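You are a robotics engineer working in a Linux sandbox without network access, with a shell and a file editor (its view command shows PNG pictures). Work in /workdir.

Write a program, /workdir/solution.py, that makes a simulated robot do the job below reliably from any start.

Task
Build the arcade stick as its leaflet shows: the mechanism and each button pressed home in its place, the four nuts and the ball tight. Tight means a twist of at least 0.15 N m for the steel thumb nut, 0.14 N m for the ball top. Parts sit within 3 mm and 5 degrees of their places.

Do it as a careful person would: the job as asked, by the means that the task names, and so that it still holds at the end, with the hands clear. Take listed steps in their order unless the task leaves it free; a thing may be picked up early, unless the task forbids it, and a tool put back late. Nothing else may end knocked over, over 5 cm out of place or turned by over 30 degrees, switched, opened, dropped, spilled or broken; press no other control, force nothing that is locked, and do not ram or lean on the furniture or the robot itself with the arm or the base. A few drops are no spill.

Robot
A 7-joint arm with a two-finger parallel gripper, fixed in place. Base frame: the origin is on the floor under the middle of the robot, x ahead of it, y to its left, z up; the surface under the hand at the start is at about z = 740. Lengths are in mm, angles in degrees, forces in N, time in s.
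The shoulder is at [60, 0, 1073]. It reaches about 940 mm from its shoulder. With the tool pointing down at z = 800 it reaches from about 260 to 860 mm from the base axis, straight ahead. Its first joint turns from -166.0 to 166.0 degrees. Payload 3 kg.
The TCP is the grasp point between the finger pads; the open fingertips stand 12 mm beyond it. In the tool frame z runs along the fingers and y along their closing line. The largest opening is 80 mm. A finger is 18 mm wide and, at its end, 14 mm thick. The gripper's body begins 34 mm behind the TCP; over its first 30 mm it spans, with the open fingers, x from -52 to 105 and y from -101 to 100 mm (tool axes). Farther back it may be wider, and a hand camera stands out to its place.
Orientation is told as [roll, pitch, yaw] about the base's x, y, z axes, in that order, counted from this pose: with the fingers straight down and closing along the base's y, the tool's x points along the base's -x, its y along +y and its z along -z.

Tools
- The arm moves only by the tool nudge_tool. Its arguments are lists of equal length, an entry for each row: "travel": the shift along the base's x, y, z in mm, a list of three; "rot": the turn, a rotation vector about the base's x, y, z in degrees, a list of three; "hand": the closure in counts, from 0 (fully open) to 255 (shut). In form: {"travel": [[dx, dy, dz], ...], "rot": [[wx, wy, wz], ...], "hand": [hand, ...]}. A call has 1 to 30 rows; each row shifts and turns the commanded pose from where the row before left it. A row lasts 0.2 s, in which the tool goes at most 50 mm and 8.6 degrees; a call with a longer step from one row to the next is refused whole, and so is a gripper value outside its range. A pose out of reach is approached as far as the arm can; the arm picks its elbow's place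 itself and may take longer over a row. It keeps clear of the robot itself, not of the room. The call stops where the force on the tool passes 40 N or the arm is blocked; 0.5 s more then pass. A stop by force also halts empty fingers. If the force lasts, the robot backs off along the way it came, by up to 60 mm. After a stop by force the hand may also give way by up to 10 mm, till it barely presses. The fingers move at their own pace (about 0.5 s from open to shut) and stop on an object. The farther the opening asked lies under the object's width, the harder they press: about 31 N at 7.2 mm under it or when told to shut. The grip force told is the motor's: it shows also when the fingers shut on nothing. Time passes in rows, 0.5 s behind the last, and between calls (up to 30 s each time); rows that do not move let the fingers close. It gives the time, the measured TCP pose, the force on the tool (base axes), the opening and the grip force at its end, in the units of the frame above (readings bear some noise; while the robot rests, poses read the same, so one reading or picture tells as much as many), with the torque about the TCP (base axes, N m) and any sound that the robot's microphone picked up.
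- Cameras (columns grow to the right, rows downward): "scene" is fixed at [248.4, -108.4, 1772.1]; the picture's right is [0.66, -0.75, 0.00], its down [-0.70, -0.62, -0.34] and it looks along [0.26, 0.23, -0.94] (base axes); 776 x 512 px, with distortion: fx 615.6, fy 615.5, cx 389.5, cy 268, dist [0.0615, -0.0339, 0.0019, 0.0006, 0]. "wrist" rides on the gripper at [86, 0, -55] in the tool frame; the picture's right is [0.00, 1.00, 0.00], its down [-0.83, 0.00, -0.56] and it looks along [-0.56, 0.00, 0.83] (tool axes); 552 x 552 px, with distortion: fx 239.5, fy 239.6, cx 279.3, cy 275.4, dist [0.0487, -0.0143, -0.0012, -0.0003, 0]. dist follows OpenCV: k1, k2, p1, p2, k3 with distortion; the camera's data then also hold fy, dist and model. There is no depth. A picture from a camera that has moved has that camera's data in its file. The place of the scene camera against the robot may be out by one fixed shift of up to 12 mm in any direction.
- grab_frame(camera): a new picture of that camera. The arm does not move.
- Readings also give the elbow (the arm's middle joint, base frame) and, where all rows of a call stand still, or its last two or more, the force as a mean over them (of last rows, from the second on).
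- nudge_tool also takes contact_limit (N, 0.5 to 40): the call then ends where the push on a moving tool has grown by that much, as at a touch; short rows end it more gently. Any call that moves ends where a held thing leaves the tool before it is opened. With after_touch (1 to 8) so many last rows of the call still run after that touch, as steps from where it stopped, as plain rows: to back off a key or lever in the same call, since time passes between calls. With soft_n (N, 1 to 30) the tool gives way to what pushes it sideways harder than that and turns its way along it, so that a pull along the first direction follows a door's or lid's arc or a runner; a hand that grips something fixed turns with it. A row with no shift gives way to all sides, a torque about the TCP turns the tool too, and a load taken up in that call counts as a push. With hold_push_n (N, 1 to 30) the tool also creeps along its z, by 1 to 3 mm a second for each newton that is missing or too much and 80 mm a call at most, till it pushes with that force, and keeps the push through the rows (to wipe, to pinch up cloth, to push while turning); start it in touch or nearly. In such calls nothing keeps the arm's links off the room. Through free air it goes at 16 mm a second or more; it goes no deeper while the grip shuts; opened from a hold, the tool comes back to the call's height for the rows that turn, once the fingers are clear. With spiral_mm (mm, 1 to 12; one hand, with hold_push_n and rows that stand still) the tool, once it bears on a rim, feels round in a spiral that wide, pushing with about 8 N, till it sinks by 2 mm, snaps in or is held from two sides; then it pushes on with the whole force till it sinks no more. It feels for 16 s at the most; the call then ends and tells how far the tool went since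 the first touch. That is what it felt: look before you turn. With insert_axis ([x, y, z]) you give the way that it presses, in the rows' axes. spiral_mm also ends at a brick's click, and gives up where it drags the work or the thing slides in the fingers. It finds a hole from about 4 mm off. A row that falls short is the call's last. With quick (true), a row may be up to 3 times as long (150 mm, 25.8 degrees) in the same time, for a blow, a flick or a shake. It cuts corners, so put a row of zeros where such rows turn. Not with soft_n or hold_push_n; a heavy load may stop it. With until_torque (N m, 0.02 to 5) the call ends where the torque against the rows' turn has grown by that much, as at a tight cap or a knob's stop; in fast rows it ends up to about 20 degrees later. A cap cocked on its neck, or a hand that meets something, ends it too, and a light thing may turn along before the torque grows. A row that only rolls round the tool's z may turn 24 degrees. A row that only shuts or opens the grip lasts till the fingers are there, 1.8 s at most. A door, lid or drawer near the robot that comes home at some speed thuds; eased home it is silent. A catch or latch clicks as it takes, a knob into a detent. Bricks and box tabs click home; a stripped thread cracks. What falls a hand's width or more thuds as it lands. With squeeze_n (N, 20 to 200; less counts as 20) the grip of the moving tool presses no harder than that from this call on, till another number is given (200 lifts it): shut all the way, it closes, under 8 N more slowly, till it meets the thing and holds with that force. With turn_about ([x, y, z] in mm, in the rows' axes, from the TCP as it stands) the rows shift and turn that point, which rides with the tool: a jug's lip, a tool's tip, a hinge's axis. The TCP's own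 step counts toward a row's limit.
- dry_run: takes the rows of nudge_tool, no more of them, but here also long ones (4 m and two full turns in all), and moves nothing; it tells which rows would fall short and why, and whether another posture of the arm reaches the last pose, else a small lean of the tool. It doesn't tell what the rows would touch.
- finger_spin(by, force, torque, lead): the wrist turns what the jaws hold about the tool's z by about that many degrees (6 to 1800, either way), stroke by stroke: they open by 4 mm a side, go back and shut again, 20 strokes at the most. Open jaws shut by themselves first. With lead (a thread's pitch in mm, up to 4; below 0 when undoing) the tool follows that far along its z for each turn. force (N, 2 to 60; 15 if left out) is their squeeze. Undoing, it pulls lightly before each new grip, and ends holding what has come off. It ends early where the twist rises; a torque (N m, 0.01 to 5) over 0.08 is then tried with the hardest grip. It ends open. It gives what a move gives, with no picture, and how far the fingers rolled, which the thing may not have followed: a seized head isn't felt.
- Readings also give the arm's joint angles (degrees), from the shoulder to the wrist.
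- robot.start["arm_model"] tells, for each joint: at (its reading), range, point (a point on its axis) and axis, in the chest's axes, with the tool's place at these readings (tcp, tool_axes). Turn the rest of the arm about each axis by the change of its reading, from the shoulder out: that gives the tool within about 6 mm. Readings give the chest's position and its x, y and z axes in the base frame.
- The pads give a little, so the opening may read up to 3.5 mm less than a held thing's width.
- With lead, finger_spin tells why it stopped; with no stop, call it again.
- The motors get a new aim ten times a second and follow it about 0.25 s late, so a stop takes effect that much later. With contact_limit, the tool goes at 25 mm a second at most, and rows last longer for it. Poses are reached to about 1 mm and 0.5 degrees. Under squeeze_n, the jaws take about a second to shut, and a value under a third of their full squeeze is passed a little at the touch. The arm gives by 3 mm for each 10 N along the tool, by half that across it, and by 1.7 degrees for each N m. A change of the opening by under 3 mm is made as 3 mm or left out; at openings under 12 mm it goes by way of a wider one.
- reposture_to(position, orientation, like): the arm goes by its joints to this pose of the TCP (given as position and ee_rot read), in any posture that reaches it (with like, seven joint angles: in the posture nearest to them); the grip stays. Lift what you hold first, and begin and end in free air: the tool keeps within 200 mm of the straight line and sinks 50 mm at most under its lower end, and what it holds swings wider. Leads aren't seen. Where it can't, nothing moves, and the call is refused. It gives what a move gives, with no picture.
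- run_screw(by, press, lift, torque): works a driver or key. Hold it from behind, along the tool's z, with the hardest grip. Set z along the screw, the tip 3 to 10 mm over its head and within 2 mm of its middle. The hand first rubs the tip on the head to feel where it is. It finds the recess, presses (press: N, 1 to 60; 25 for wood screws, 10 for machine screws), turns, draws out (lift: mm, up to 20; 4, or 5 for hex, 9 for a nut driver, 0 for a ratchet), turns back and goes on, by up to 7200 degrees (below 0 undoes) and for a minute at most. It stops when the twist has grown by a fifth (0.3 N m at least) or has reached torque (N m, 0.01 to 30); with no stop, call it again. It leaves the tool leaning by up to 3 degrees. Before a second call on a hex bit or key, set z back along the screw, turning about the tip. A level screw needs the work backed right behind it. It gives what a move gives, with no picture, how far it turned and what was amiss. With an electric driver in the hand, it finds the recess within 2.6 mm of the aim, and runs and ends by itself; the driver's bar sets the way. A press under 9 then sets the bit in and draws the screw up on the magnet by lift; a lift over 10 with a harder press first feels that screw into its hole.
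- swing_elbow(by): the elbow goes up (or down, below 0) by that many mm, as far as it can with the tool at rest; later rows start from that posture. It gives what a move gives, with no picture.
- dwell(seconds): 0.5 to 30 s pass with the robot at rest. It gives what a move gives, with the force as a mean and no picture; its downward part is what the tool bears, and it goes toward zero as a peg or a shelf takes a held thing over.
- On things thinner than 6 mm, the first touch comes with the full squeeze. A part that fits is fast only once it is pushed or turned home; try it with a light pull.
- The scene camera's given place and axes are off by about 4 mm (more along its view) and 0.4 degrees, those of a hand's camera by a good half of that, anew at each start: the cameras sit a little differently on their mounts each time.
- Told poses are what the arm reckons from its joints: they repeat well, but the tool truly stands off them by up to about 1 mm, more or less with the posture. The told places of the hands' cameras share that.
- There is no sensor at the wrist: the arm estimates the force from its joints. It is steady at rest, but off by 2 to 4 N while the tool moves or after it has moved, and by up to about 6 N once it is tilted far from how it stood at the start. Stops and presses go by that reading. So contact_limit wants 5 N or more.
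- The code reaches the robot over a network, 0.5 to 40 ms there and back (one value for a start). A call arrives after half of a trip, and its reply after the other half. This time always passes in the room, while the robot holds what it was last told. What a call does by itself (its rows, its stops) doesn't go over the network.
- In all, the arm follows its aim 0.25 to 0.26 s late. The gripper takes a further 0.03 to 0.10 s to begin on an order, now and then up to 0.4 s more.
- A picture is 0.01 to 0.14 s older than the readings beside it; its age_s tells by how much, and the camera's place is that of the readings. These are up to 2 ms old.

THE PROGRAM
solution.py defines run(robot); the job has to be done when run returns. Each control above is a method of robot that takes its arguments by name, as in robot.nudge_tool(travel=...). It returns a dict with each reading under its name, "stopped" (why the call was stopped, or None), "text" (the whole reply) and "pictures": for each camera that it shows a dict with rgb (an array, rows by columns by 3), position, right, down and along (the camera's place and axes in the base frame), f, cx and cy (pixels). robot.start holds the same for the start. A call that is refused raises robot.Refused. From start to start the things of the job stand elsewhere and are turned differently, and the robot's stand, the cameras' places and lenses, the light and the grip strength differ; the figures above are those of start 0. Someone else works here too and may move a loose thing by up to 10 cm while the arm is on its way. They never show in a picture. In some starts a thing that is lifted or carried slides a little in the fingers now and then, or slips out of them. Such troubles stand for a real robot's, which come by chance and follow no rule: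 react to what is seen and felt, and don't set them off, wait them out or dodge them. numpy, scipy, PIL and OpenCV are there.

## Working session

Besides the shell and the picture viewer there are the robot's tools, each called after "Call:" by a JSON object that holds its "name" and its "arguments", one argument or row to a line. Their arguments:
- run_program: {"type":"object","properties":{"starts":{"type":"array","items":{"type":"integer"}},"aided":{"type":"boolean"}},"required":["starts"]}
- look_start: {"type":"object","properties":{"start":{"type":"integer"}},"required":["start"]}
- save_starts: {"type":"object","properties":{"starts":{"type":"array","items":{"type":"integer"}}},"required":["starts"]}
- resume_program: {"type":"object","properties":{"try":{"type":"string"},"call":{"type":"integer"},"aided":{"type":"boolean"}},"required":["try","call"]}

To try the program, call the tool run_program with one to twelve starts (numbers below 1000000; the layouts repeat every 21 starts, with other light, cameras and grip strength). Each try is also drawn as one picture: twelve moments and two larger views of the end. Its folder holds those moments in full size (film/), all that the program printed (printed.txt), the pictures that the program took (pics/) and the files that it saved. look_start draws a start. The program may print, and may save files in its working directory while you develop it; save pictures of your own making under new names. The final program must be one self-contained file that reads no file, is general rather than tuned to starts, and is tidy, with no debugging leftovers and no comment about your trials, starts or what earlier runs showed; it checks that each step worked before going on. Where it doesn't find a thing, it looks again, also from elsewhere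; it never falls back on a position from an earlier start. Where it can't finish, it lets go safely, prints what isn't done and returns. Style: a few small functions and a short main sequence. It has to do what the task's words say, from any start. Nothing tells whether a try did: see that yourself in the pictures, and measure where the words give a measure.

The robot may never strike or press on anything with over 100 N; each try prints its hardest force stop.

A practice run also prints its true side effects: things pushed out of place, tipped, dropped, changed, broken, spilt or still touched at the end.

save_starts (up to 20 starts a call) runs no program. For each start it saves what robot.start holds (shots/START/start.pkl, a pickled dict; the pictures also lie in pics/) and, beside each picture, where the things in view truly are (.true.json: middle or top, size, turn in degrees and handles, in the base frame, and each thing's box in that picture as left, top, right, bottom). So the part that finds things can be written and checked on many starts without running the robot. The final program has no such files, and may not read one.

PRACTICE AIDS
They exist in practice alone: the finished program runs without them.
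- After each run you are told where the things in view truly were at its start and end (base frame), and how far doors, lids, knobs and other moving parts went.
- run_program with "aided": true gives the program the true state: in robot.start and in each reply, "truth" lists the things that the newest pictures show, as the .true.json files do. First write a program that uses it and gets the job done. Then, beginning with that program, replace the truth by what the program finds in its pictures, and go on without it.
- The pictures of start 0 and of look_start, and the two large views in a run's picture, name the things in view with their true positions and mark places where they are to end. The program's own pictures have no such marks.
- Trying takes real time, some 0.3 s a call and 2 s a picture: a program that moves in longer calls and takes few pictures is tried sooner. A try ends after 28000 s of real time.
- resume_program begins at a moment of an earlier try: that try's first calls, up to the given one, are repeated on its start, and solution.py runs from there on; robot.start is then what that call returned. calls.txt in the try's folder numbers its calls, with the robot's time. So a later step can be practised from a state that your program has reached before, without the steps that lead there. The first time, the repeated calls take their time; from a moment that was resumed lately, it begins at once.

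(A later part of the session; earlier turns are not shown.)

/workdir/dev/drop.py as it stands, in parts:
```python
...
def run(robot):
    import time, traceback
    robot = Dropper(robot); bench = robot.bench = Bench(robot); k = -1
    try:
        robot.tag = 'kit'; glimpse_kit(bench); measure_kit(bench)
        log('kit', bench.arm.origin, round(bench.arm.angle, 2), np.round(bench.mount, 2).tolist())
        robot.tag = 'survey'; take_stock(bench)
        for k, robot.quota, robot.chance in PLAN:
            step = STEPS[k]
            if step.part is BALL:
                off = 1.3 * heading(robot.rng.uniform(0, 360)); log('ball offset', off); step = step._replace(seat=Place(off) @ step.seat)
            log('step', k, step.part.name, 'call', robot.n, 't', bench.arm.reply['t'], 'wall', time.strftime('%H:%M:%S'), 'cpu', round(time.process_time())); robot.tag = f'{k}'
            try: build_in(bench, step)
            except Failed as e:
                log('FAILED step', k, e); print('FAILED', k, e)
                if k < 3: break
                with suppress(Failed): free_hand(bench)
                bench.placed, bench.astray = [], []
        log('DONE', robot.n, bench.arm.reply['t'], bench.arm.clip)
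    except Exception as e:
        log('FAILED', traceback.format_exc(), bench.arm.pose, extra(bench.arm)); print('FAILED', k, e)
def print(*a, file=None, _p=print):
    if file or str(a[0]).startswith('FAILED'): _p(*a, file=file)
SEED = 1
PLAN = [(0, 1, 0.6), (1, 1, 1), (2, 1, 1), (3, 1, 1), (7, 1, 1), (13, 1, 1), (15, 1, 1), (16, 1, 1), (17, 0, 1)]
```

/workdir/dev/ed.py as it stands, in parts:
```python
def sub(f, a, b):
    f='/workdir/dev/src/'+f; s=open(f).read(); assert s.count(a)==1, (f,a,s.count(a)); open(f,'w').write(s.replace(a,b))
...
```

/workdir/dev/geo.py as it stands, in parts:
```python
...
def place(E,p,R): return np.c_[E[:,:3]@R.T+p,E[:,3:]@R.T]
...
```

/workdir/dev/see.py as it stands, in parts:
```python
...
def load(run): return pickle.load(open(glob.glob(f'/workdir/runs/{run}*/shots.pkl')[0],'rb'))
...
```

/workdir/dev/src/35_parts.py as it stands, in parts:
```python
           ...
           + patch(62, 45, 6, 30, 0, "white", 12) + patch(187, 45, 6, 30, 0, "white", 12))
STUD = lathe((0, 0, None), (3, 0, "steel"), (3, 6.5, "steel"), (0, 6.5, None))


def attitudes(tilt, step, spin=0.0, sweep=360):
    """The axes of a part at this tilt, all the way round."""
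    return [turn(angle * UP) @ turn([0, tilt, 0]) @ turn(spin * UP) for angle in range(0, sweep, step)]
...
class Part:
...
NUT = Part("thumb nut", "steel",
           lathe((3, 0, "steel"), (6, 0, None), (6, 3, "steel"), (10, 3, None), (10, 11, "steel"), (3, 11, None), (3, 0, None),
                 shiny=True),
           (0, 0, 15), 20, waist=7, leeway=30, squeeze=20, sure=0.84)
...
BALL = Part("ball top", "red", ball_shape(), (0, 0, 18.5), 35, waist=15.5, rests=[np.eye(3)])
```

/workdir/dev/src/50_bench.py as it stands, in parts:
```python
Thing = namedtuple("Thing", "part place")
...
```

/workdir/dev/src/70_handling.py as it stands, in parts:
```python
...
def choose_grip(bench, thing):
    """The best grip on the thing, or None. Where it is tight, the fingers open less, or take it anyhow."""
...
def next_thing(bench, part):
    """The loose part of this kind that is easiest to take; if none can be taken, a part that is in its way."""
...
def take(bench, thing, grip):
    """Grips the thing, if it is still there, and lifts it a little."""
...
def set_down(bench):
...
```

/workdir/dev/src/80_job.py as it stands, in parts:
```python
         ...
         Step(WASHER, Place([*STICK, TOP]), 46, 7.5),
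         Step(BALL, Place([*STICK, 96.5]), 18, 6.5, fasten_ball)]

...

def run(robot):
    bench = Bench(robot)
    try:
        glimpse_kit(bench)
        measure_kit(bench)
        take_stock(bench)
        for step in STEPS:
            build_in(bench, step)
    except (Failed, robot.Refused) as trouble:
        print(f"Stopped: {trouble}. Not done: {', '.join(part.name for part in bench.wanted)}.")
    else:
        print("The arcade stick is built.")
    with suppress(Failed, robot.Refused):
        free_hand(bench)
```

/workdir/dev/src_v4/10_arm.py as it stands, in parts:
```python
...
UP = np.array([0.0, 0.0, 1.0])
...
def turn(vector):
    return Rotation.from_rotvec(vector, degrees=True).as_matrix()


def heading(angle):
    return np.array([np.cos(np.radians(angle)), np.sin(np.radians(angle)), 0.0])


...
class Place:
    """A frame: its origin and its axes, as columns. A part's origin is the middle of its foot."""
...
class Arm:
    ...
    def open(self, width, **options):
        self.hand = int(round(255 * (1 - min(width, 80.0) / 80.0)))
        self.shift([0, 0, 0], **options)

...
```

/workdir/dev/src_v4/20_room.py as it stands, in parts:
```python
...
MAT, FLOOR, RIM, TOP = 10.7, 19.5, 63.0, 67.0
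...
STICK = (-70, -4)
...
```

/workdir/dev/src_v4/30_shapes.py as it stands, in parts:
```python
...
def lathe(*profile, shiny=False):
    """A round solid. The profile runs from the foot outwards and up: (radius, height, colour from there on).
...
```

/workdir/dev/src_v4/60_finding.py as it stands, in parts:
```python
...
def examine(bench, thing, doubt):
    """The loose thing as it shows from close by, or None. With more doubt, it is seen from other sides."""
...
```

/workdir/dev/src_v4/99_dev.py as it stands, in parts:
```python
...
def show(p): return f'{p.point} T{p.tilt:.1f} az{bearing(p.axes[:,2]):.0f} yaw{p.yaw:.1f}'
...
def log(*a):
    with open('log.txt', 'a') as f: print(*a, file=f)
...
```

View /tmp/v.png

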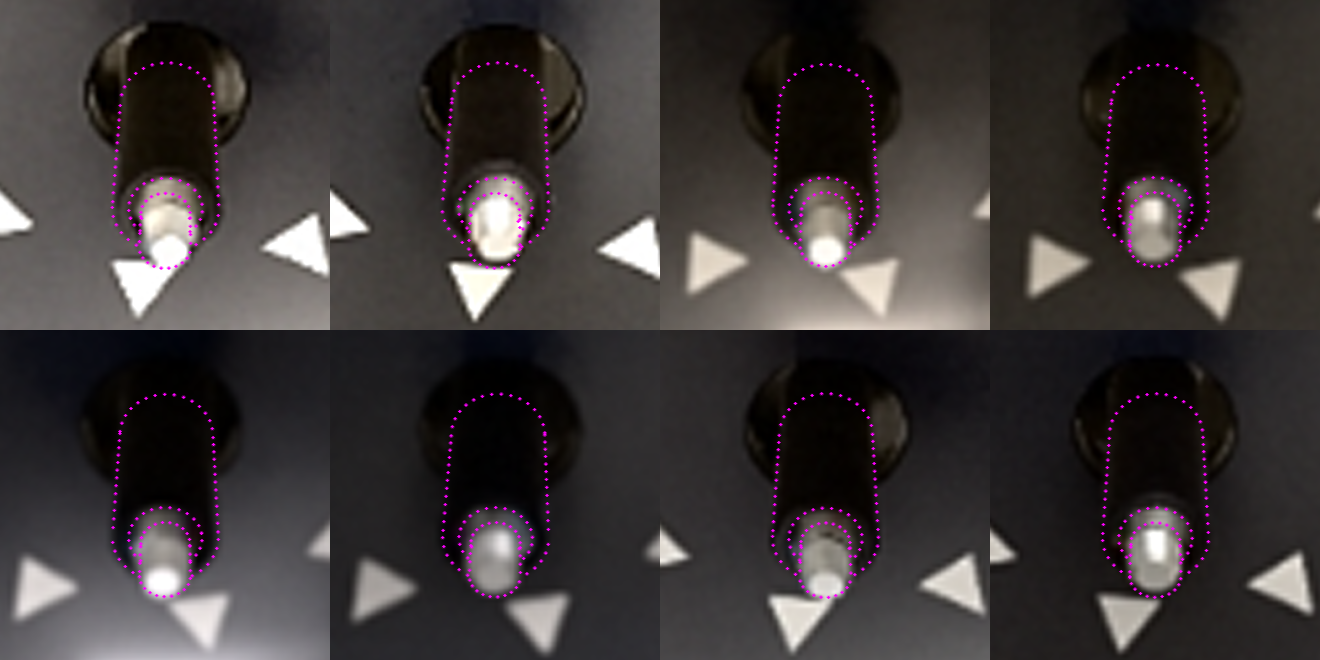

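```bash
cd /workdir; cat > /tmp/e.py <<'E'
exec(open('/workdir/dev/ed.py').read())
sub('35_parts.py', """(0, 6.5, None))

""", """(0, 6.5, None))
SHAFT = lathe((0, 0, None), (6.5, 0, "black"), (6.5, 26, "black"), (4.5, 26, None), (4.5, 27, None), (3, 27, "steel"),
              (3, 34, "steel"), (0, 34, None))      # with its sleeve, over the washer

""")
sub('80_job.py', "18, 6.5, fasten_ball)]", "18, 6.5, fasten_ball, (SHAFT, Place([*STICK, TOP + 2])))]")
s=open('/workdir/dev/drop.py').read()
s=s.replace("""            if step.part is BALL:
                off = 1.3 * heading(robot.rng.uniform(0, 360)); log('ball offset', off); step = step._replace(seat=Place(off) @ step.seat)
""","""            if k == 3 and int(abs(sum(robot.start['position'])) * 10) % 2:
                robot.quota = 0; robot.tag = 'flip'; log('step flip')
                with suppress(Failed): upturn(bench)
""")
s=s.replace("def run(robot):","""def upturn(bench):
    thing = next_thing(bench, NUT)
    for _ in range(3):
        real = examine(bench, thing, 0)
        if not real or real.place.tilt > 150: break
        lie = Thing(NUT, real.place @ Place(11 * UP, turn([180, 0, 0]))); bench.loose = [lie if t is real else t for t in bench.loose]
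        grip = choose_grip(bench, lie); log('  lie take', show(lie.place), grip and grip.pose)
        if not grip: break
        take(bench, lie, grip); set_down(bench)
        thing = bench.loose[-1] = Thing(NUT, bench.loose[-1].place @ Place(11 * UP, turn([180, 0, 0])))
    mine = min((t for t in bench.loose if t.part is NUT), key=lambda t: np.linalg.norm(t.place.point - thing.place.point))
    other = Part('thumb nut', 'steel', NUT.shape, NUT.grip, 20)
    bench.loose = [Thing(other, t.place) if t.part is NUT and t is not mine else t for t in bench.loose]
def run(robot):""")
s=s.replace("(7, 1, 1), (13, 1, 1), (15, 1, 1), (16, 1, 1), (17, 0, 1)]","(15, 1, 1), (16, 1, 1), (17, 1, 1)]")
open('/workdir/dev/drop.py','w').write(s)
E
python3 /tmp/e.py; dev/build.sh dev/rec.py dev/drop.py; python3 - <<'E'
import pickle
for i in (16,2,12,8,9,14,15,5,13,3,4,6): print(i,int(abs(sum(pickle.load(open(f'/workdir/shots/{i}/start.pkl','rb'))['position']))*10)%2,end=' | ')
E
```

```text
16 0 | 2 1 | 12 1 | 8 0 | 9 1 | 14 1 | 15 1 | 5 1 | 13 0 | 3 0 | 4 0 | 6 1 | 
```

Call:
{"name": "run_program", "arguments": {
  "starts": [16,2,12,8,9,14,15,5,13,3,4,6],
  "aided": true
}}

```text
start 16: the program ran to its end; ended at 1650 s after 714 calls; force stops 0; side effects: none; picture: runs/044_start16/film.png
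truly, at the start (base frame, mm): encoder board middle [28.0, 601.0, 769.0], turned -45.0 degrees; control panel middle [176.0, 696.0, 777.0], turned -45.0 degrees; shaft sleeve middle [754.0, 201.0, 746.0], turned 45.0 degrees; dust washer middle [474.0, 191.0, 764.0], turned -45.0 degrees; joystick mechanism middle [121.0, 434.0, 764.0], turned 34.0 degrees; ball top middle [413.0, 269.0, 767.0], turned -72.0 degrees; steel thumb nut middle [203.0, 433.0, 756.0], turned 95.0 degrees; steel thumb nut middle [242.0, 380.0, 756.0], turned -45.0 degrees; steel thumb nut middle [281.0, 341.0, 756.0], turned -45.0 degrees; steel thumb nut middle [321.0, 301.0, 756.0], turned -45.0 degrees; arcade button middle [588.0, 228.0, 770.0], turned -45.0 degrees; arcade button middle [633.0, 378.0, 768.0], turned -100.0 degrees; arcade button middle [680.0, 230.0, 770.0], turned -45.0 degrees; arcade button middle [542.0, 274.0, 770.0], turned -45.0 degrees; arcade button middle [589.0, 320.0, 770.0], turned -45.0 degrees; arcade button middle [460.0, 103.0, 768.0], turned -168.0 degrees
truly, at the end (base frame, mm): encoder board middle [399.0, 429.0, 770.0], turned 135.0 degrees; control panel middle [365.0, 463.0, 805.0], turned -45.0 degrees; shaft sleeve middle [312.0, 510.0, 815.0], turned -27.0 degrees; dust washer middle [312.0, 510.0, 808.0], turned 29.0 degrees; ball top middle [312.0, 510.0, 853.0], turned -58.0 degrees; steel thumb nut middle [203.0, 434.0, 756.0], turned 95.0 degrees; steel thumb nut middle [242.0, 381.0, 756.0], turned -45.0 degrees; steel thumb nut middle [497.0, 431.0, 812.0], turned 119.0 degrees; steel thumb nut middle [338.0, 304.0, 756.0], turned -30.0 degrees; arcade button middle [588.0, 229.0, 770.0], turned -45.0 degrees; arcade button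 middle [633.0, 378.0, 768.0], turned -99.0 degrees; arcade button middle [680.0, 230.0, 770.0], turned -45.0 degrees; arcade button middle [542.0, 274.0, 770.0], turned -45.0 degrees; arcade button middle [589.0, 320.0, 770.0], turned -45.0 degrees; arcade button middle [460.0, 103.0, 768.0], turned -168.0 degrees; start button middle [634.0, 275.0, 770.0], turned -45.0 degrees

start 2: the program ran to its end; ended at 1476 s after 664 calls; force stops 0; side effects: none; picture: runs/044_start2/film.png
truly, at the start (base frame, mm): encoder board middle [495.0, 555.0, 769.0], turned -90.0 degrees; control panel middle [667.0, 518.0, 777.0], turned -90.0 degrees; shaft sleeve middle [463.0, 285.0, 771.0], turned 90.0 degrees; dust washer middle [520.0, -50.0, 764.0], turned -90.0 degrees; joystick mechanism middle [477.0, 350.0, 775.0], turned -60.0 degrees; ball top middle [755.0, -187.0, 767.0], turned 24.0 degrees; steel thumb nut middle [506.0, 282.0, 756.0], turned 177.0 degrees; steel thumb nut middle [490.0, 248.0, 756.0], turned -90.0 degrees; steel thumb nut middle [490.0, 192.0, 756.0], turned -90.0 degrees; steel thumb nut middle [522.0, 121.0, 756.0], turned -83.0 degrees; arcade button middle [627.0, -104.0, 770.0], turned -90.0 degrees; arcade button middle [764.0, 8.0, 768.0], turned 135.0 degrees; arcade button middle [693.0, -168.0, 770.0], turned -90.0 degrees; arcade button middle [591.0, -32.0, 768.0], turned 66.0 degrees; arcade button middle [693.0, -40.0, 770.0], turned -90.0 degrees; arcade button middle [442.0, 184.0, 768.0], turned -103.0 degrees
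truly, at the end (base frame, mm): encoder board middle [635.0, 173.0, 770.0], turned -90.0 degrees; control panel middle [635.0, 221.0, 805.0], turned -90.0 degrees; shaft sleeve middle [631.0, 291.0, 815.0], turned 87.0 degrees; dust washer middle [632.0, 291.0, 808.0], turned -80.0 degrees; ball top middle [631.0, 291.0, 853.0], turned 68.0 degrees; steel thumb nut middle [506.0, 282.0, 756.0], turned 177.0 degrees; steel thumb nut middle [490.0, 248.0, 756.0], turned -90.0 degrees; steel thumb nut middle [705.0, 104.0, 812.0], turned -16.0 degrees; steel thumb nut middle [522.0, 121.0, 756.0], turned -83.0 degrees; arcade button middle [627.0, -104.0, 770.0], turned -90.0 degrees; arcade button middle [764.0, 8.0, 768.0], turned 135.0 degrees; arcade button middle [693.0, -168.0, 770.0], turned -90.0 degrees; arcade button middle [591.0, -32.0, 768.0], turned 66.0 degrees; arcade button middle [693.0, -40.0, 770.0], turned -90.0 degrees; arcade button middle [442.0, 184.0, 768.0], turned -103.0 degrees; start button middle [693.0, -104.0, 770.0], turned -90.0 degrees

start 12: the program ran to its end; ended at 1761 s after 768 calls; force stops 1, the hardest at 40 N; side effects: none; picture: runs/044_start12/film.png
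truly, at the start (base frame, mm): encoder board middle [64.0, 636.0, 769.0], turned -45.0 degrees; control panel middle [211.0, 732.0, 777.0], turned -45.0 degrees; shaft sleeve middle [206.0, 419.0, 771.0], turned 168.0 degrees; dust washer middle [509.0, 226.0, 764.0], turned -45.0 degrees; joystick mechanism middle [156.0, 475.0, 775.0], turned -60.0 degrees; ball top middle [528.0, 96.0, 767.0], turned 9.0 degrees; steel thumb nut middle [238.0, 455.0, 756.0], turned -45.0 degrees; steel thumb nut middle [308.0, 426.0, 756.0], turned 35.0 degrees; steel thumb nut middle [317.0, 376.0, 756.0], turned -45.0 degrees; steel thumb nut middle [398.0, 334.0, 756.0], turned 93.0 degrees; arcade button middle [623.0, 264.0, 770.0], turned -45.0 degrees; arcade button middle [639.0, 405.0, 768.0], turned 141.0 degrees; arcade button middle [715.0, 265.0, 770.0], turned -45.0 degrees; arcade button middle [578.0, 309.0, 770.0], turned -45.0 degrees; arcade button middle [548.0, 261.0, 768.0], turned -27.0 degrees; arcade button middle [783.0, 304.0, 768.0], turned -100.0 degrees
truly, at the end (base frame, mm): encoder board middle [434.0, 465.0, 770.0], turned -45.0 degrees; control panel middle [400.0, 500.0, 805.0], turned -45.0 degrees; shaft sleeve middle [349.0, 546.0, 815.0], turned 169.0 degrees; dust washer middle [348.0, 547.0, 808.0], turned -68.0 degrees; ball top middle [348.0, 546.0, 853.0], turned -166.0 degrees; steel thumb nut middle [238.0, 456.0, 756.0], turned -45.0 degrees; steel thumb nut middle [309.0, 426.0, 756.0], turned 35.0 degrees; steel thumb nut middle [398.0, 335.0, 756.0], turned 93.0 degrees; arcade button middle [623.0, 264.0, 770.0], turned -45.0 degrees; arcade button middle [639.0, 405.0, 768.0], turned 141.0 degrees; arcade button middle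 [715.0, 265.0, 770.0], turned -45.0 degrees; arcade button middle [578.0, 309.0, 770.0], turned -45.0 degrees; arcade button middle [548.0, 261.0, 768.0], turned -27.0 degrees; arcade button middle [784.0, 304.0, 768.0], turned -100.0 degrees; start button middle [670.0, 311.0, 770.0], turned -45.0 degrees; start button middle [646.0, 182.0, 763.0], turned -16.0 degrees

start 8: the program ran to its end; ended at 1838 s after 852 calls; force stops 0; side effects: none; picture: runs/044_start8/film.png
truly, at the start (base frame, mm): encoder board middle [-7.0, 707.0, 769.0], turned -45.0 degrees; control panel middle [141.0, 803.0, 777.0], turned -45.0 degrees; shaft sleeve middle [350.0, 316.0, 771.0], turned -70.0 degrees; dust washer middle [438.0, 297.0, 764.0], turned -45.0 degrees; joystick mechanism middle [50.0, 581.0, 775.0], turned 172.0 degrees; ball top middle [460.0, 195.0, 767.0], turned 21.0 degrees; steel thumb nut middle [167.0, 526.0, 756.0], turned -45.0 degrees; steel thumb nut middle [206.0, 486.0, 756.0], turned -45.0 degrees; steel thumb nut middle [246.0, 447.0, 756.0], turned -45.0 degrees; steel thumb nut middle [322.0, 416.0, 756.0], turned -171.0 degrees; arcade button middle [523.0, 288.0, 768.0], turned -89.0 degrees; arcade button middle [668.0, 425.0, 768.0], turned 119.0 degrees; arcade button middle [644.0, 336.0, 770.0], turned -45.0 degrees; arcade button middle [486.0, 342.0, 768.0], turned -170.0 degrees; arcade button middle [554.0, 426.0, 770.0], turned -45.0 degrees; arcade button middle [401.0, 248.0, 768.0], turned -107.0 degrees
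truly, at the end (base frame, mm): encoder board middle [363.0, 536.0, 770.0], turned -45.0 degrees; control panel middle [328.0, 570.0, 805.0], turned -45.0 degrees; shaft sleeve middle [276.0, 616.0, 815.0], turned -56.0 degrees; dust washer middle [277.0, 617.0, 808.0], turned 97.0 degrees; ball top middle [276.0, 616.0, 853.0], turned 31.0 degrees; steel thumb nut middle [167.0, 526.0, 756.0], turned -45.0 degrees; steel thumb nut middle [461.0, 537.0, 812.0], turned 118.0 degrees; steel thumb nut middle [343.0, 398.0, 761.0], turned -134.0 degrees; steel thumb nut middle [323.0, 416.0, 756.0], turned -171.0 degrees; arcade button middle [523.0, 288.0, 768.0], turned -89.0 degrees; arcade button middle [668.0, 425.0, 768.0], turned 120.0 degrees; arcade button middle [644.0, 336.0, 770.0], turned -45.0 degrees; arcade button middle [486.0, 342.0, 768.0], turned -170.0 degrees; arcade button middle [554.0, 427.0, 770.0], turned -45.0 degrees; arcade button middle [401.0, 248.0, 768.0], turned -107.0 degrees; start button middle [599.0, 381.0, 770.0], turned -45.0 degrees

start 9: the program ran to its end; ended at 2647 s after 1191 calls; force stops 0; side effects: none; picture: runs/044_start9/film.png
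truly, at the start (base frame, mm): encoder board middle [28.0, 672.0, 769.0], turned -45.0 degrees; control panel middle [176.0, 767.0, 777.0], turned -45.0 degrees; shaft sleeve middle [594.0, 180.0, 771.0], turned 63.0 degrees; dust washer middle [474.0, 262.0, 764.0], turned -45.0 degrees; joystick mechanism middle [132.0, 612.0, 775.0], turned 40.0 degrees; ball top middle [484.0, 190.0, 767.0], turned 126.0 degrees; steel thumb nut middle [202.0, 532.0, 756.0], turned 35.0 degrees; steel thumb nut middle [274.0, 443.0, 756.0], turned -52.0 degrees; steel thumb nut middle [349.0, 363.0, 756.0], turned -49.0 degrees; steel thumb nut middle [332.0, 404.0, 756.0], turned 84.0 degrees; arcade button middle [588.0, 299.0, 770.0], turned -45.0 degrees; arcade button middle [395.0, 679.0, 768.0], turned 40.0 degrees; arcade button middle [680.0, 301.0, 770.0], turned -45.0 degrees; arcade button middle [537.0, 273.0, 768.0], turned -66.0 degrees; arcade button middle [589.0, 391.0, 770.0], turned -45.0 degrees; arcade button middle [477.0, 351.0, 768.0], turned 169.0 degrees
truly, at the end (base frame, mm): control panel middle [364.0, 534.0, 805.0], turned -46.0 degrees; ball top middle [150.0, 569.0, 767.0], turned 89.0 degrees; steel thumb nut middle [202.0, 532.0, 756.0], turned 35.0 degrees; steel thumb nut middle [496.0, 501.0, 812.0], turned 92.0 degrees; arcade button middle [588.0, 299.0, 770.0], turned -45.0 degrees; arcade button middle [395.0, 679.0, 768.0], turned 40.0 degrees; arcade button middle [680.0, 301.0, 770.0], turned -45.0 degrees; arcade button middle [363.0, 308.0, 768.0], turned -96.0 degrees; arcade button middle [589.0, 391.0, 770.0], turned -45.0 degrees; arcade button middle [216.0, 472.0, 768.0], turned 109.0 degrees; start button middle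 [634.0, 346.0, 770.0], turned -45.0 degrees; start button middle [633.0, 254.0, 770.0], turned -45.0 degrees; plywood housing middle [364.0, 534.0, 782.0], turned -45.0 degrees; arcade stick kit board middle [343.0, 513.0, 757.0], turned -45.0 degrees; arcade stick leaflet middle [538.0, 727.0, 873.0], turned -46.0 degrees
FAILED 17 the ball top could not be built in

start 14: the program ran to its end; ended at 1603 s after 705 calls; force stops 1, the hardest at 40 N; side effects: none; picture: runs/044_start14/film.png
truly, at the start (base frame, mm): encoder board middle [64.0, 707.0, 769.0], turned -45.0 degrees; control panel middle [211.0, 803.0, 777.0], turned -45.0 degrees; shaft sleeve middle [695.0, 226.0, 760.0], turned -141.0 degrees; dust washer middle [509.0, 297.0, 764.0], turned -45.0 degrees; joystick mechanism middle [183.0, 570.0, 775.0], turned -111.0 degrees; ball top middle [527.0, 183.0, 767.0], turned -20.0 degrees; steel thumb nut middle [238.0, 526.0, 756.0], turned -45.0 degrees; steel thumb nut middle [301.0, 508.0, 756.0], turned 74.0 degrees; steel thumb nut middle [333.0, 473.0, 756.0], turned 46.0 degrees; steel thumb nut middle [377.0, 415.0, 756.0], turned 46.0 degrees; arcade button middle [623.0, 334.0, 770.0], turned -45.0 degrees; arcade button middle [594.0, 552.0, 768.0], turned -89.0 degrees; arcade button middle [588.0, 289.0, 768.0], turned -122.0 degrees; arcade button middle [578.0, 380.0, 770.0], turned -45.0 degrees; arcade button middle [624.0, 426.0, 770.0], turned -45.0 degrees; arcade button middle [375.0, 332.0, 768.0], turned -1.0 degrees
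truly, at the end (base frame, mm): encoder board middle [434.0, 535.0, 770.0], turned -45.0 degrees; control panel middle [400.0, 568.0, 805.0], turned -45.0 degrees; shaft sleeve middle [348.0, 616.0, 815.0], turned 31.0 degrees; dust washer middle [348.0, 615.0, 808.0], turned 124.0 degrees; ball top middle [347.0, 616.0, 853.0], turned 26.0 degrees; steel thumb nut middle [532.0, 537.0, 812.0], turned 109.0 degrees; steel thumb nut middle [301.0, 508.0, 756.0], turned 74.0 degrees; steel thumb nut middle [333.0, 473.0, 756.0], turned 46.0 degrees; steel thumb nut middle [377.0, 415.0, 756.0], turned 46.0 degrees; arcade button middle [623.0, 335.0, 770.0], turned -45.0 degrees; arcade button middle [594.0, 552.0, 768.0], turned -88.0 degrees; arcade button middle [236.0, 521.0, 768.0], turned -91.0 degrees; arcade button middle [578.0, 380.0, 770.0], turned -45.0 degrees; arcade button middle [624.0, 427.0, 770.0], turned -45.0 degrees; arcade button middle [375.0, 333.0, 768.0], turned -1.0 degrees; start button middle [670.0, 381.0, 770.0], turned -45.0 degrees

start 15: the program ran to its end; ended at 4795 s after 1748 calls; force stops 0; side effects: none; picture: runs/044_start15/film.png
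truly, at the start (base frame, mm): encoder board middle [445.0, 555.0, 769.0], turned -90.0 degrees; control panel middle [617.0, 518.0, 777.0], turned -90.0 degrees; shaft sleeve middle [561.0, 54.0, 771.0], turned -29.0 degrees; dust washer middle [470.0, -50.0, 764.0], turned -90.0 degrees; joystick mechanism middle [447.0, 406.0, 775.0], turned -88.0 degrees; ball top middle [503.0, -216.0, 767.0], turned -16.0 degrees; steel thumb nut middle [475.0, 322.0, 756.0], turned -161.0 degrees; steel thumb nut middle [440.0, 248.0, 756.0], turned -90.0 degrees; steel thumb nut middle [440.0, 192.0, 756.0], turned -90.0 degrees; steel thumb nut middle [440.0, 136.0, 756.0], turned -90.0 degrees; arcade button middle [577.0, -104.0, 770.0], turned -90.0 degrees; arcade button middle [715.0, 224.0, 768.0], turned -39.0 degrees; arcade button middle [643.0, -168.0, 770.0], turned -90.0 degrees; arcade button middle [577.0, -40.0, 770.0], turned -90.0 degrees; arcade button middle [643.0, -40.0, 770.0], turned -90.0 degrees; arcade button middle [476.0, -138.0, 768.0], turned 41.0 degrees
truly, at the end (base frame, mm): encoder board middle [585.0, 172.0, 770.0], turned 90.0 degrees; control panel middle [586.0, 221.0, 805.0], turned -90.0 degrees; dust washer middle [582.0, 291.0, 808.0], turned -60.0 degrees; joystick mechanism middle [581.0, 290.0, 801.0], turned 89.0 degrees; ball top middle [581.0, 290.0, 853.0], turned 43.0 degrees; steel thumb nut middle [475.0, 322.0, 756.0], turned -161.0 degrees; steel thumb nut middle [440.0, 248.0, 756.0], turned -90.0 degrees; steel thumb nut middle [656.0, 104.0, 812.0], turned -4.0 degrees; steel thumb nut middle [440.0, 136.0, 756.0], turned -90.0 degrees; arcade button middle [577.0, -104.0, 770.0], turned -90.0 degrees;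 arcade button middle [715.0, 224.0, 768.0], turned -39.0 degrees; arcade button middle [643.0, -168.0, 770.0], turned -90.0 degrees; arcade button middle [577.0, -40.0, 770.0], turned -90.0 degrees; arcade button middle [643.0, -40.0, 770.0], turned -90.0 degrees; arcade button middle [476.0, -138.0, 768.0], turned 41.0 degrees; start button middle [535.0, -152.0, 763.0], turned 36.0 degrees
FAILED 15 the shaft sleeve could not be built in

start 5: the program ran to its end; ended at 1537 s after 752 calls; force stops 9, the hardest at 40 N; side effects: none; picture: runs/044_start5/film.png
truly, at the start (base frame, mm): encoder board middle [64.0, 636.0, 769.0], turned -45.0 degrees; control panel middle [211.0, 732.0, 777.0], turned -45.0 degrees; shaft sleeve middle [720.0, 177.0, 760.0], turned 62.0 degrees; dust washer middle [509.0, 226.0, 764.0], turned -45.0 degrees; joystick mechanism middle [159.0, 527.0, 775.0], turned -142.0 degrees; ball top middle [600.0, 83.0, 767.0], turned -82.0 degrees; steel thumb nut middle [238.0, 455.0, 756.0], turned -45.0 degrees; steel thumb nut middle [277.0, 416.0, 756.0], turned -45.0 degrees; steel thumb nut middle [317.0, 376.0, 756.0], turned -45.0 degrees; steel thumb nut middle [356.0, 337.0, 756.0], turned -45.0 degrees; arcade button middle [580.0, 233.0, 766.0], turned 119.0 degrees; arcade button middle [443.0, 629.0, 768.0], turned 143.0 degrees; arcade button middle [715.0, 265.0, 770.0], turned -45.0 degrees; arcade button middle [578.0, 309.0, 770.0], turned -45.0 degrees; arcade button middle [624.0, 356.0, 770.0], turned -45.0 degrees; arcade button middle [451.0, 313.0, 768.0], turned -169.0 degrees
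truly, at the end (base frame, mm): encoder board middle [434.0, 465.0, 770.0], turned -45.0 degrees; control panel middle [400.0, 499.0, 805.0], turned -45.0 degrees; shaft sleeve middle [348.0, 545.0, 815.0], turned -179.0 degrees; dust washer middle [348.0, 545.0, 808.0], turned -125.0 degrees; joystick mechanism middle [348.0, 546.0, 801.0], turned 135.0 degrees; ball top middle [600.0, 84.0, 767.0], turned -81.0 degrees; steel thumb nut middle [238.0, 456.0, 756.0], turned -45.0 degrees; steel thumb nut middle [532.0, 467.0, 812.0], turned -98.0 degrees; steel thumb nut middle [317.0, 377.0, 756.0], turned -45.0 degrees; steel thumb nut middle [357.0, 337.0, 756.0], turned -45.0 degrees; arcade button middle [581.0, 233.0, 766.0], turned 119.0 degrees; arcade button middle [443.0, 630.0, 768.0], turned 143.0 degrees; arcade button middle [715.0, 266.0, 770.0], turned -45.0 degrees; arcade button middle [578.0, 310.0, 770.0], turned -45.0 degrees; arcade button middle [625.0, 356.0, 770.0], turned -45.0 degrees; arcade button middle [452.0, 313.0, 768.0], turned -168.0 degrees
FAILED 17 the ball top could not be built in

start 13: the program ran to its end; ended at 1676 s after 723 calls; force stops 0; side effects: none; picture: runs/044_start13/film.png
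truly, at the start (base frame, mm): encoder board middle [445.0, 505.0, 769.0], turned -90.0 degrees; control panel middle [617.0, 468.0, 777.0], turned -90.0 degrees; shaft sleeve middle [398.0, 230.0, 771.0], turned 138.0 degrees; dust washer middle [470.0, -100.0, 764.0], turned -90.0 degrees; joystick mechanism middle [401.0, 345.0, 775.0], turned -112.0 degrees; ball top middle [415.0, -206.0, 767.0], turned 106.0 degrees; steel thumb nut middle [440.0, 254.0, 756.0], turned -90.0 degrees; steel thumb nut middle [440.0, 217.0, 756.0], turned 124.0 degrees; steel thumb nut middle [463.0, 160.0, 756.0], turned 4.0 degrees; steel thumb nut middle [440.0, 86.0, 756.0], turned -90.0 degrees; arcade button middle [525.0, -189.0, 768.0], turned 177.0 degrees; arcade button middle [715.0, 21.0, 768.0], turned -43.0 degrees; arcade button middle [643.0, -218.0, 770.0], turned -90.0 degrees; arcade button middle [577.0, -90.0, 770.0], turned -90.0 degrees; arcade button middle [643.0, -90.0, 770.0], turned -90.0 degrees; arcade button middle [394.0, -126.0, 768.0], turned -22.0 degrees
truly, at the end (base frame, mm): encoder board middle [585.0, 123.0, 770.0], turned 90.0 degrees; control panel middle [584.0, 170.0, 805.0], turned -90.0 degrees; shaft sleeve middle [580.0, 240.0, 815.0], turned -173.0 degrees; dust washer middle [581.0, 241.0, 808.0], turned -118.0 degrees; ball top middle [580.0, 240.0, 853.0], turned -84.0 degrees; steel thumb nut middle [440.0, 254.0, 756.0], turned -90.0 degrees; steel thumb nut middle [440.0, 217.0, 756.0], turned 124.0 degrees; steel thumb nut middle [463.0, 160.0, 756.0], turned 4.0 degrees; steel thumb nut middle [656.0, 54.0, 812.0], turned 99.0 degrees; arcade button middle [525.0, -189.0, 768.0], turned 177.0 degrees; arcade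 button middle [715.0, 21.0, 768.0], turned -43.0 degrees; arcade button middle [643.0, -218.0, 770.0], turned -90.0 degrees; arcade button middle [577.0, -90.0, 770.0], turned -90.0 degrees; arcade button middle [643.0, -90.0, 770.0], turned -90.0 degrees; arcade button middle [394.0, -126.0, 768.0], turned -22.0 degrees; start button middle [643.0, -154.0, 770.0], turned -90.0 degrees

start 3: the program ran to its end; ended at 1704 s after 747 calls; force stops 0; side effects: none; picture: runs/044_start3/film.png
truly, at the start (base frame, mm): encoder board middle [28.0, 742.0, 769.0], turned -45.0 degrees; control panel middle [176.0, 838.0, 777.0], turned -45.0 degrees; shaft sleeve middle [371.0, 361.0, 771.0], turned 111.0 degrees; dust washer middle [474.0, 332.0, 764.0], turned -45.0 degrees; joystick mechanism middle [129.0, 663.0, 775.0], turned 109.0 degrees; ball top middle [801.0, 339.0, 756.0], turned 0.0 degrees; steel thumb nut middle [209.0, 582.0, 756.0], turned -70.0 degrees; steel thumb nut middle [257.0, 540.0, 756.0], turned -99.0 degrees; steel thumb nut middle [345.0, 468.0, 756.0], turned 24.0 degrees; steel thumb nut middle [321.0, 443.0, 756.0], turned -45.0 degrees; arcade button middle [588.0, 370.0, 770.0], turned -45.0 degrees; arcade button middle [549.0, 552.0, 768.0], turned 111.0 degrees; arcade button middle [571.0, 303.0, 768.0], turned -142.0 degrees; arcade button middle [542.0, 415.0, 770.0], turned -45.0 degrees; arcade button middle [589.0, 462.0, 770.0], turned -45.0 degrees; arcade button middle [430.0, 280.0, 768.0], turned -120.0 degrees
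truly, at the end (base frame, mm): encoder board middle [398.0, 570.0, 770.0], turned -45.0 degrees; control panel middle [364.0, 605.0, 805.0], turned -45.0 degrees; shaft sleeve middle [313.0, 651.0, 815.0], turned 70.0 degrees; dust washer middle [313.0, 651.0, 808.0], turned -99.0 degrees; ball top middle [312.0, 651.0, 853.0], turned -7.0 degrees; steel thumb nut middle [209.0, 582.0, 756.0], turned -70.0 degrees; steel thumb nut middle [496.0, 572.0, 812.0], turned 62.0 degrees; steel thumb nut middle [346.0, 469.0, 756.0], turned 24.0 degrees; steel thumb nut middle [345.0, 444.0, 756.0], turned -29.0 degrees; arcade button middle [588.0, 370.0, 770.0], turned -45.0 degrees; arcade button middle [571.0, 303.0, 768.0], turned -142.0 degrees; arcade button middle [543.0, 415.0, 770.0], turned -45.0 degrees; arcade button middle [589.0, 462.0, 770.0], turned -45.0 degrees; arcade button middle [430.0, 280.0, 768.0], turned -120.0 degrees; start button middle [634.0, 417.0, 770.0], turned -45.0 degrees; start button middle [633.0, 325.0, 770.0], turned -45.0 degrees

start 4: the program ran to its end; ended at 1612 s after 662 calls; force stops 0; side effects: none; picture: runs/044_start4/film.png
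truly, at the start (base frame, mm): encoder board middle [134.0, 707.0, 769.0], turned -45.0 degrees; control panel middle [282.0, 803.0, 777.0], turned -45.0 degrees; shaft sleeve middle [651.0, 156.0, 771.0], turned 19.0 degrees; dust washer middle [580.0, 297.0, 764.0], turned -45.0 degrees; joystick mechanism middle [166.0, 592.0, 775.0], turned -136.0 degrees; ball top middle [677.0, 245.0, 767.0], turned 26.0 degrees; steel thumb nut middle [325.0, 556.0, 756.0], turned -165.0 degrees; steel thumb nut middle [348.0, 486.0, 756.0], turned -45.0 degrees; steel thumb nut middle [380.0, 461.0, 756.0], turned 51.0 degrees; steel thumb nut middle [436.0, 423.0, 756.0], turned -123.0 degrees; arcade button middle [694.0, 334.0, 770.0], turned -45.0 degrees; arcade button middle [781.0, 442.0, 768.0], turned -148.0 degrees; arcade button middle [786.0, 336.0, 770.0], turned -45.0 degrees; arcade button middle [648.0, 380.0, 770.0], turned -45.0 degrees; arcade button middle [695.0, 426.0, 770.0], turned -45.0 degrees; arcade button middle [779.0, 165.0, 757.0], turned -146.0 degrees
truly, at the end (base frame, mm): encoder board middle [505.0, 536.0, 770.0], turned -45.0 degrees; control panel middle [470.0, 570.0, 805.0], turned -45.0 degrees; shaft sleeve middle [418.0, 616.0, 815.0], turned 60.0 degrees; dust washer middle [535.0, 422.0, 752.0], turned -35.0 degrees; joystick mechanism middle [418.0, 616.0, 801.0], turned 135.0 degrees; ball top middle [418.0, 616.0, 853.0], turned 87.0 degrees; steel thumb nut middle [325.0, 556.0, 756.0], turned -165.0 degrees; steel thumb nut middle [348.0, 487.0, 756.0], turned -45.0 degrees; steel thumb nut middle [381.0, 461.0, 756.0], turned 52.0 degrees; steel thumb nut middle [603.0, 538.0, 812.0], turned 48.0 degrees; arcade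 button middle [694.0, 335.0, 770.0], turned -45.0 degrees; arcade button middle [781.0, 442.0, 768.0], turned -148.0 degrees; arcade button middle [786.0, 336.0, 770.0], turned -45.0 degrees; arcade button middle [649.0, 380.0, 770.0], turned -45.0 degrees; arcade button middle [695.0, 427.0, 770.0], turned -45.0 degrees; arcade button middle [779.0, 165.0, 757.0], turned -146.0 degrees
FAILED 16 the dust washer could not be built in

start 6: the program ran to its end; ended at 4959 s after 1856 calls; force stops 1, the hardest at 40 N; side effects: none; picture: runs/044_start6/film.png
truly, at the start (base frame, mm): encoder board middle [99.0, 672.0, 769.0], turned -45.0 degrees; control panel middle [247.0, 767.0, 777.0], turned -45.0 degrees; shaft sleeve middle [485.0, 226.0, 771.0], turned 158.0 degrees; dust washer middle [544.0, 262.0, 764.0], turned -45.0 degrees; joystick mechanism middle [222.0, 537.0, 775.0], turned -49.0 degrees; ball top middle [799.0, 391.0, 757.0], turned -12.0 degrees; steel thumb nut middle [273.0, 491.0, 756.0], turned -45.0 degrees; steel thumb nut middle [313.0, 451.0, 756.0], turned -45.0 degrees; steel thumb nut middle [352.0, 412.0, 756.0], turned -45.0 degrees; steel thumb nut middle [392.0, 372.0, 756.0], turned -45.0 degrees; arcade button middle [658.0, 299.0, 770.0], turned -45.0 degrees; arcade button middle [489.0, 646.0, 768.0], turned -38.0 degrees; arcade button middle [750.0, 301.0, 770.0], turned -45.0 degrees; arcade button middle [613.0, 344.0, 770.0], turned -45.0 degrees; arcade button middle [660.0, 391.0, 770.0], turned -45.0 degrees; arcade button middle [555.0, 169.0, 768.0], turned 116.0 degrees
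truly, at the end (base frame, mm): encoder board middle [469.0, 500.0, 770.0], turned -45.0 degrees; control panel middle [435.0, 534.0, 805.0], turned -45.0 degrees; shaft sleeve middle [383.0, 581.0, 815.0], turned -146.0 degrees; dust washer middle [383.0, 580.0, 808.0], turned 150.0 degrees; joystick mechanism middle [383.0, 581.0, 801.0], turned 135.0 degrees; steel thumb nut middle [273.0, 491.0, 756.0], turned -45.0 degrees; steel thumb nut middle [313.0, 451.0, 756.0], turned -45.0 degrees; steel thumb nut middle [567.0, 502.0, 812.0], turned 37.0 degrees; steel thumb nut middle [392.0, 372.0, 756.0], turned -45.0 degrees; arcade button middle [658.0, 299.0, 770.0], turned -45.0 degrees; arcade button middle [489.0, 646.0, 768.0], turned -38.0 degrees; arcade button middle [750.0, 301.0, 770.0], turned -45.0 degrees; arcade button middle [612.0, 345.0, 770.0], turned -45.0 degrees; arcade button middle [660.0, 391.0, 770.0], turned -45.0 degrees; arcade button middle [555.0, 169.0, 768.0], turned 116.0 degrees; start button middle [672.0, 228.0, 763.0], turned 157.0 degrees
FAILED 17 the ball top could not be built in
```

```bash
cd /workdir; for s in 5 9 6; do echo "=== $s"; awk '/^step 17 /{p=1} p' runs/044_start$s/log.txt | grep -v "poised\|votes\|stray" | cut -c1-175 | head -18; done
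```

```text
=== 5
step 17 ball top call 618 t 1308.9 wall 06:09:15 cpu 615
  follow 0.75 [ 0.5 -0.1  0.6] 0.0
  TROUBLE a move was stopped: stopped in row 1: the force on the tool passed its limit at 40 N (the readings are from after the stop); the commanded pose is now the measured o
  follow 0.77 [-0.3 -0.2  0.4] 0.0
  TROUBLE a move was stopped: stopped in row 1: the force on the tool passed its limit at 40 N (the readings are from after the stop); the commanded pose is now the measured o
  follow 0.77 [0.3 0.3 0.6] 0.0
  TROUBLE a move was stopped: stopped in row 1: the force on the tool passed its limit at 40 N (the readings are from after the stop); the commanded pose is now the measured o
  follow 0.79 [-0.4 -0.2  0.4] 0.0
  TROUBLE a move was stopped: stopped in row 1: the force on the tool passed its limit at 40 N (the readings are from after the stop); the commanded pose is now the measured o
  follow 0.8 [0.2 0.5 0.7] 0.0
  TROUBLE a move was stopped: stopped in row 1: the force on the tool passed its limit at 40 N (the readings are from after the stop); the commanded pose is now the measured o
  follow 0.8 [ 0.1 -0.1  0.6] 0.0
  TROUBLE a move was stopped: stopped in row 1: the force on the tool passed its limit at 40 N (the readings are from after the stop); the commanded pose is now the measured o
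  follow 0.79 [-0.3 -0.2  0.5] 0.0
  TROUBLE a move was stopped: stopped in row 1: the force on the tool passed its limit at 40 N (the readings are from after the stop); the commanded pose is now the measured o
FAILED step 17 the ball top could not be built in
DONE 752 1537.2 snap
=== 9
step 17 ball top call 576 t 1287.1 wall 06:23:58 cpu 858
  follow 0.88 [-0.1 -1.1  0.4] 0.0
  examine ball top 0.91 0.91 4 [ 329.2 -155.9   12. ] T0.1 az130 yaw0.2 [-0.2  1.7  1.7]
  take ball top [ 329.2 -155.9   10.7] T0.0 az0 yaw0.0 (array([ 329.2, -155.9,   29.2,    0. ,    0. ,  105. ]), 47, -106)
   ~ nudge_tool ['heard: thud']
   FORCED DROP row 7 of 16
  TROUBLE a move was stopped: the held thing left the tool (forced) [129.6 -80.5 132.7   0.    0.1 127.4]  0.0
stock 12 missing []
  follow 0.9 [0.3 0.1 0.6] 0.0
  examine ball top 0.92 0.92 4 [ 233.9 -118.9   11.9] T0.1 az-30 yaw-0.1 [-0.2  0.9  1.5]
  take ball top [ 233.9 -119.    10.7] T0.0 az0 yaw0.0 (array([ 233.9, -119. ,   29.2,    0. ,    0. ,  165. ]), 47, -106)
   held 0.94  0.94 [-0.  -0.1 -1.4] [-0.  -0.4 -0.1] w 32.5 true [ 0.8  0.7 -0.7] T0/0
   ~ nudge_tool ['heard: pop']
   lowered 3.9 [0.1 0.2] [-1.4, 0.4, 1.9] False
   ~ nudge_tool ['heard: snap']
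   ~ finger_spin ['heard: pop']
   spin [-68.8  -3.8 117.5] heard: pop | fingers rolled: 350.0 | strokes: 3 | stopped: it has come off its thread and is still held 19.8
   ~ nudge_tool ['heard: snap']
=== 6
step 17 ball top call 580 t 1249.3 wall 06:06:55 cpu 600
  follow 0.87 [ 0.3  0.4 -0.1] 0.0
  examine ball top 0.9 0.9 4 [357.5 156.8   1.4] T0.1 az-96 yaw-0.1 [-0.7 -1.   2.4]
  take ball top [357.  146.4   5.9] T41.9 az87 yaw-0.8 (array([357.5, 156.7,  19.1,   5.3,  12.3, -98.9]), 47, -2)
   set down 0 [ 239.1 -170.5   27.9    0.    53.9  210. ]
   FORCED DROP row 7 of 12
  TROUBLE a move was stopped: the held thing left the tool (forced) [ 257.4 -119.7   88.2    1.2    1.8  261.7]  0.0
stock 11 missing ['ball top']
stock2 11 missing ['ball top']
  follow 0.79 [-0.1 -0.6 -0.5] 0.0
stock 11 missing ['ball top']
stock2 11 missing ['red button']
  examine ball top 0.76 0.76 4 [323.5  -7.5  17.6] T0.1 az123 yaw-0.0 [-0.3  0.  -2.9]
stock 10 missing ['yellow button', 'ball top']
stock2 11 missing ['ball top']
stock 10 missing ['yellow button', 'ball top']
stock2 11 missing ['ball top']
  TROUBLE no ball top was found [ 149.7 -130.2  180.     0.2    0.1  211.9]  60.0
```

```bash
cd /workdir; echo === 15; awk '/^step 15 /{p=1} p' runs/044_start15/log.txt | grep -v "poised\|votes\|stray" | cut -c1-175 | head -12; echo === 4;  awk '/^step 16 /{p=1} p' runs/044_start4/log.txt | grep -v "poised\|votes\|stray" | cut -c1-175 | head -12; echo === 5;  grep -B2 "40 N" runs/044_start5/calls.log | cut -c1-175 | head -12
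```

```text
=== 15
step 15 shaft sleeve call 338 t 780.5 wall 05:38:19 cpu 294
  follow 0.83 [-0.8  0.8  0.6] -0.27
  examine shaft sleeve 0.88 0.88 2 [166.7 -23.6  11.4] T0.9 az-72 yaw0.3 [0.4 1.  1. ]
  take shaft sleeve [166.8 -24.1  10.7] T0.0 az-72 yaw0.4 (array([166.8, -24.1,  48.7,  -0. ,  -0. , 180. ]), 25, -106)
   FORCED DROP row 5 of 12
  TROUBLE a move was stopped: the held thing left the tool (forced) [ 48.1 -14.3 150.5  -0.1  -0.  172.3]  0.0
stock 14 missing []
  follow 0.85 [-0.1 -0.1  0.6] -0.03
  examine shaft sleeve 0.58 0.58 2 [ 41.1 -41.9  73.9] T90.9 az166 yaw-13.1 [-2.6 -5.  -9.6]
stock 13 missing ['shaft sleeve']
stock2 13 missing ['shaft sleeve']
stock 14 missing []
=== 4
step 16 dust washer call 440 t 1048.3 wall 06:02:45 cpu 583
  examine dust washer 1.01 1.01 2 [ 270.  -116.    23.6] T0.1 az-154 yaw-0.0 [ 0.2  0.  -0. ]
  take dust washer [ 270. -116.   23.] T0.0 az26 yaw-0.0 (array([ 270., -116.,   32.,    0.,    0.,  105.]), 50, -105)
   FORCED DROP row 8 of 14
  TROUBLE a move was stopped: the held thing left the tool (forced) [ 22.3 -33.6 122.   -0.1  -0.4 137.8]  0.0
stock 13 missing []
  examine dust washer 0.88 0.88 2 [149.9 -59.1  11.5] T0.5 az-31 yaw0.0 [ 0.1 -0.3 -0.4]
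  take dust washer [150.  -59.1  10.7] T0.0 az-31 yaw0.0 None
  TROUBLE there is no way to take the dust washer upright [149.3 -58.9  96.2   0.2   0.1 263.3]  6.0
  examine dust washer 0.9 0.9 2 [149.8 -59.1  11.5] T0.2 az-68 yaw0.0 [-0.2  0.   0.8]
  take dust washer [149.8 -59.1  10.7] T0.0 az-68 yaw0.0 None
  TROUBLE there is no way to take the dust washer upright [150.4 -59.  110.9   0.   -0.2  83.2]  12.0
=== 5
552 1205.1 nudge 7  [ 256.7 -111.4   64.4] [0.0, 28.5, 157.6] w 50.0 F [-1.  -2.3 -2.1] M [-0.06, -0.16, 0.32] 
554 1207.7 nudge 10 {'contact_limit': 8} [ 256.4 -111.6   29.8] [0.1, 28.4, 157.7] w 50.0 F [-1.  -0.7 -2. ] M [-0.15, -0.07, 0.33] 
555 1208.6 nudge 1 {'squeeze_n': 200.0} [ 259.9 -118.4   29.5] [0.3, 28.4, 157.2] w 31.4 F [-1.8 -1.3 -1.1] M [-0.2, 0.08, 0.35] stopped in row 1: the force on the tool passed
--
588 1261.4 nudge 5 {'contact_limit': 8} [ 364.5 -149.8   23.4] [-0.4, -0.1, 60.2] w 50.4 F [-0.6 -0.4  0.3] M [-0.01, -0.02, -0.01] 
589 1262.2 nudge 1  [ 364.2 -150.3   23.1] [0.0, 0.1, 60.3] w 50.4 F [-1.5 -0.3  3.7] M [-0.14, -0.12, 0.05] 
590 1262.9 nudge 1 {'squeeze_n': 200.0} [ 364.3 -150.9   23.6] [-0.1, 0.1, 60.2] w 45.2 F [-0.8 -1.2  0.9] M [0.06, 0.03, 0.03] stopped in row 1: the force on the tool passed 
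--
634 1332.3 nudge 3  [ 457.6 -187.8   79.7] [-0.1, -0.1, 98.4] w 59.5 F [ 0.6 -0.9 -0.1] M [0.11, 0.0, 0.23] 
635 1335.2 repos 0  [ 457.9 -188.8   79.8] [-0.1, 0.1, 4.1] w 59.5 F [-0.9 -0.4 -0.9] M [-0.25, -0.17, -0.11] 
636 1336.2 nudge 1  [ 457.4 -187.2   55.5] [0.1, 0.1, 4.3] w 59.5 F [-0.9 -1.6  3.4] M [0.1, 0.06, 0.14] stopped in row 1: the force on the tool passed its limit at 40 N (the 
--
```

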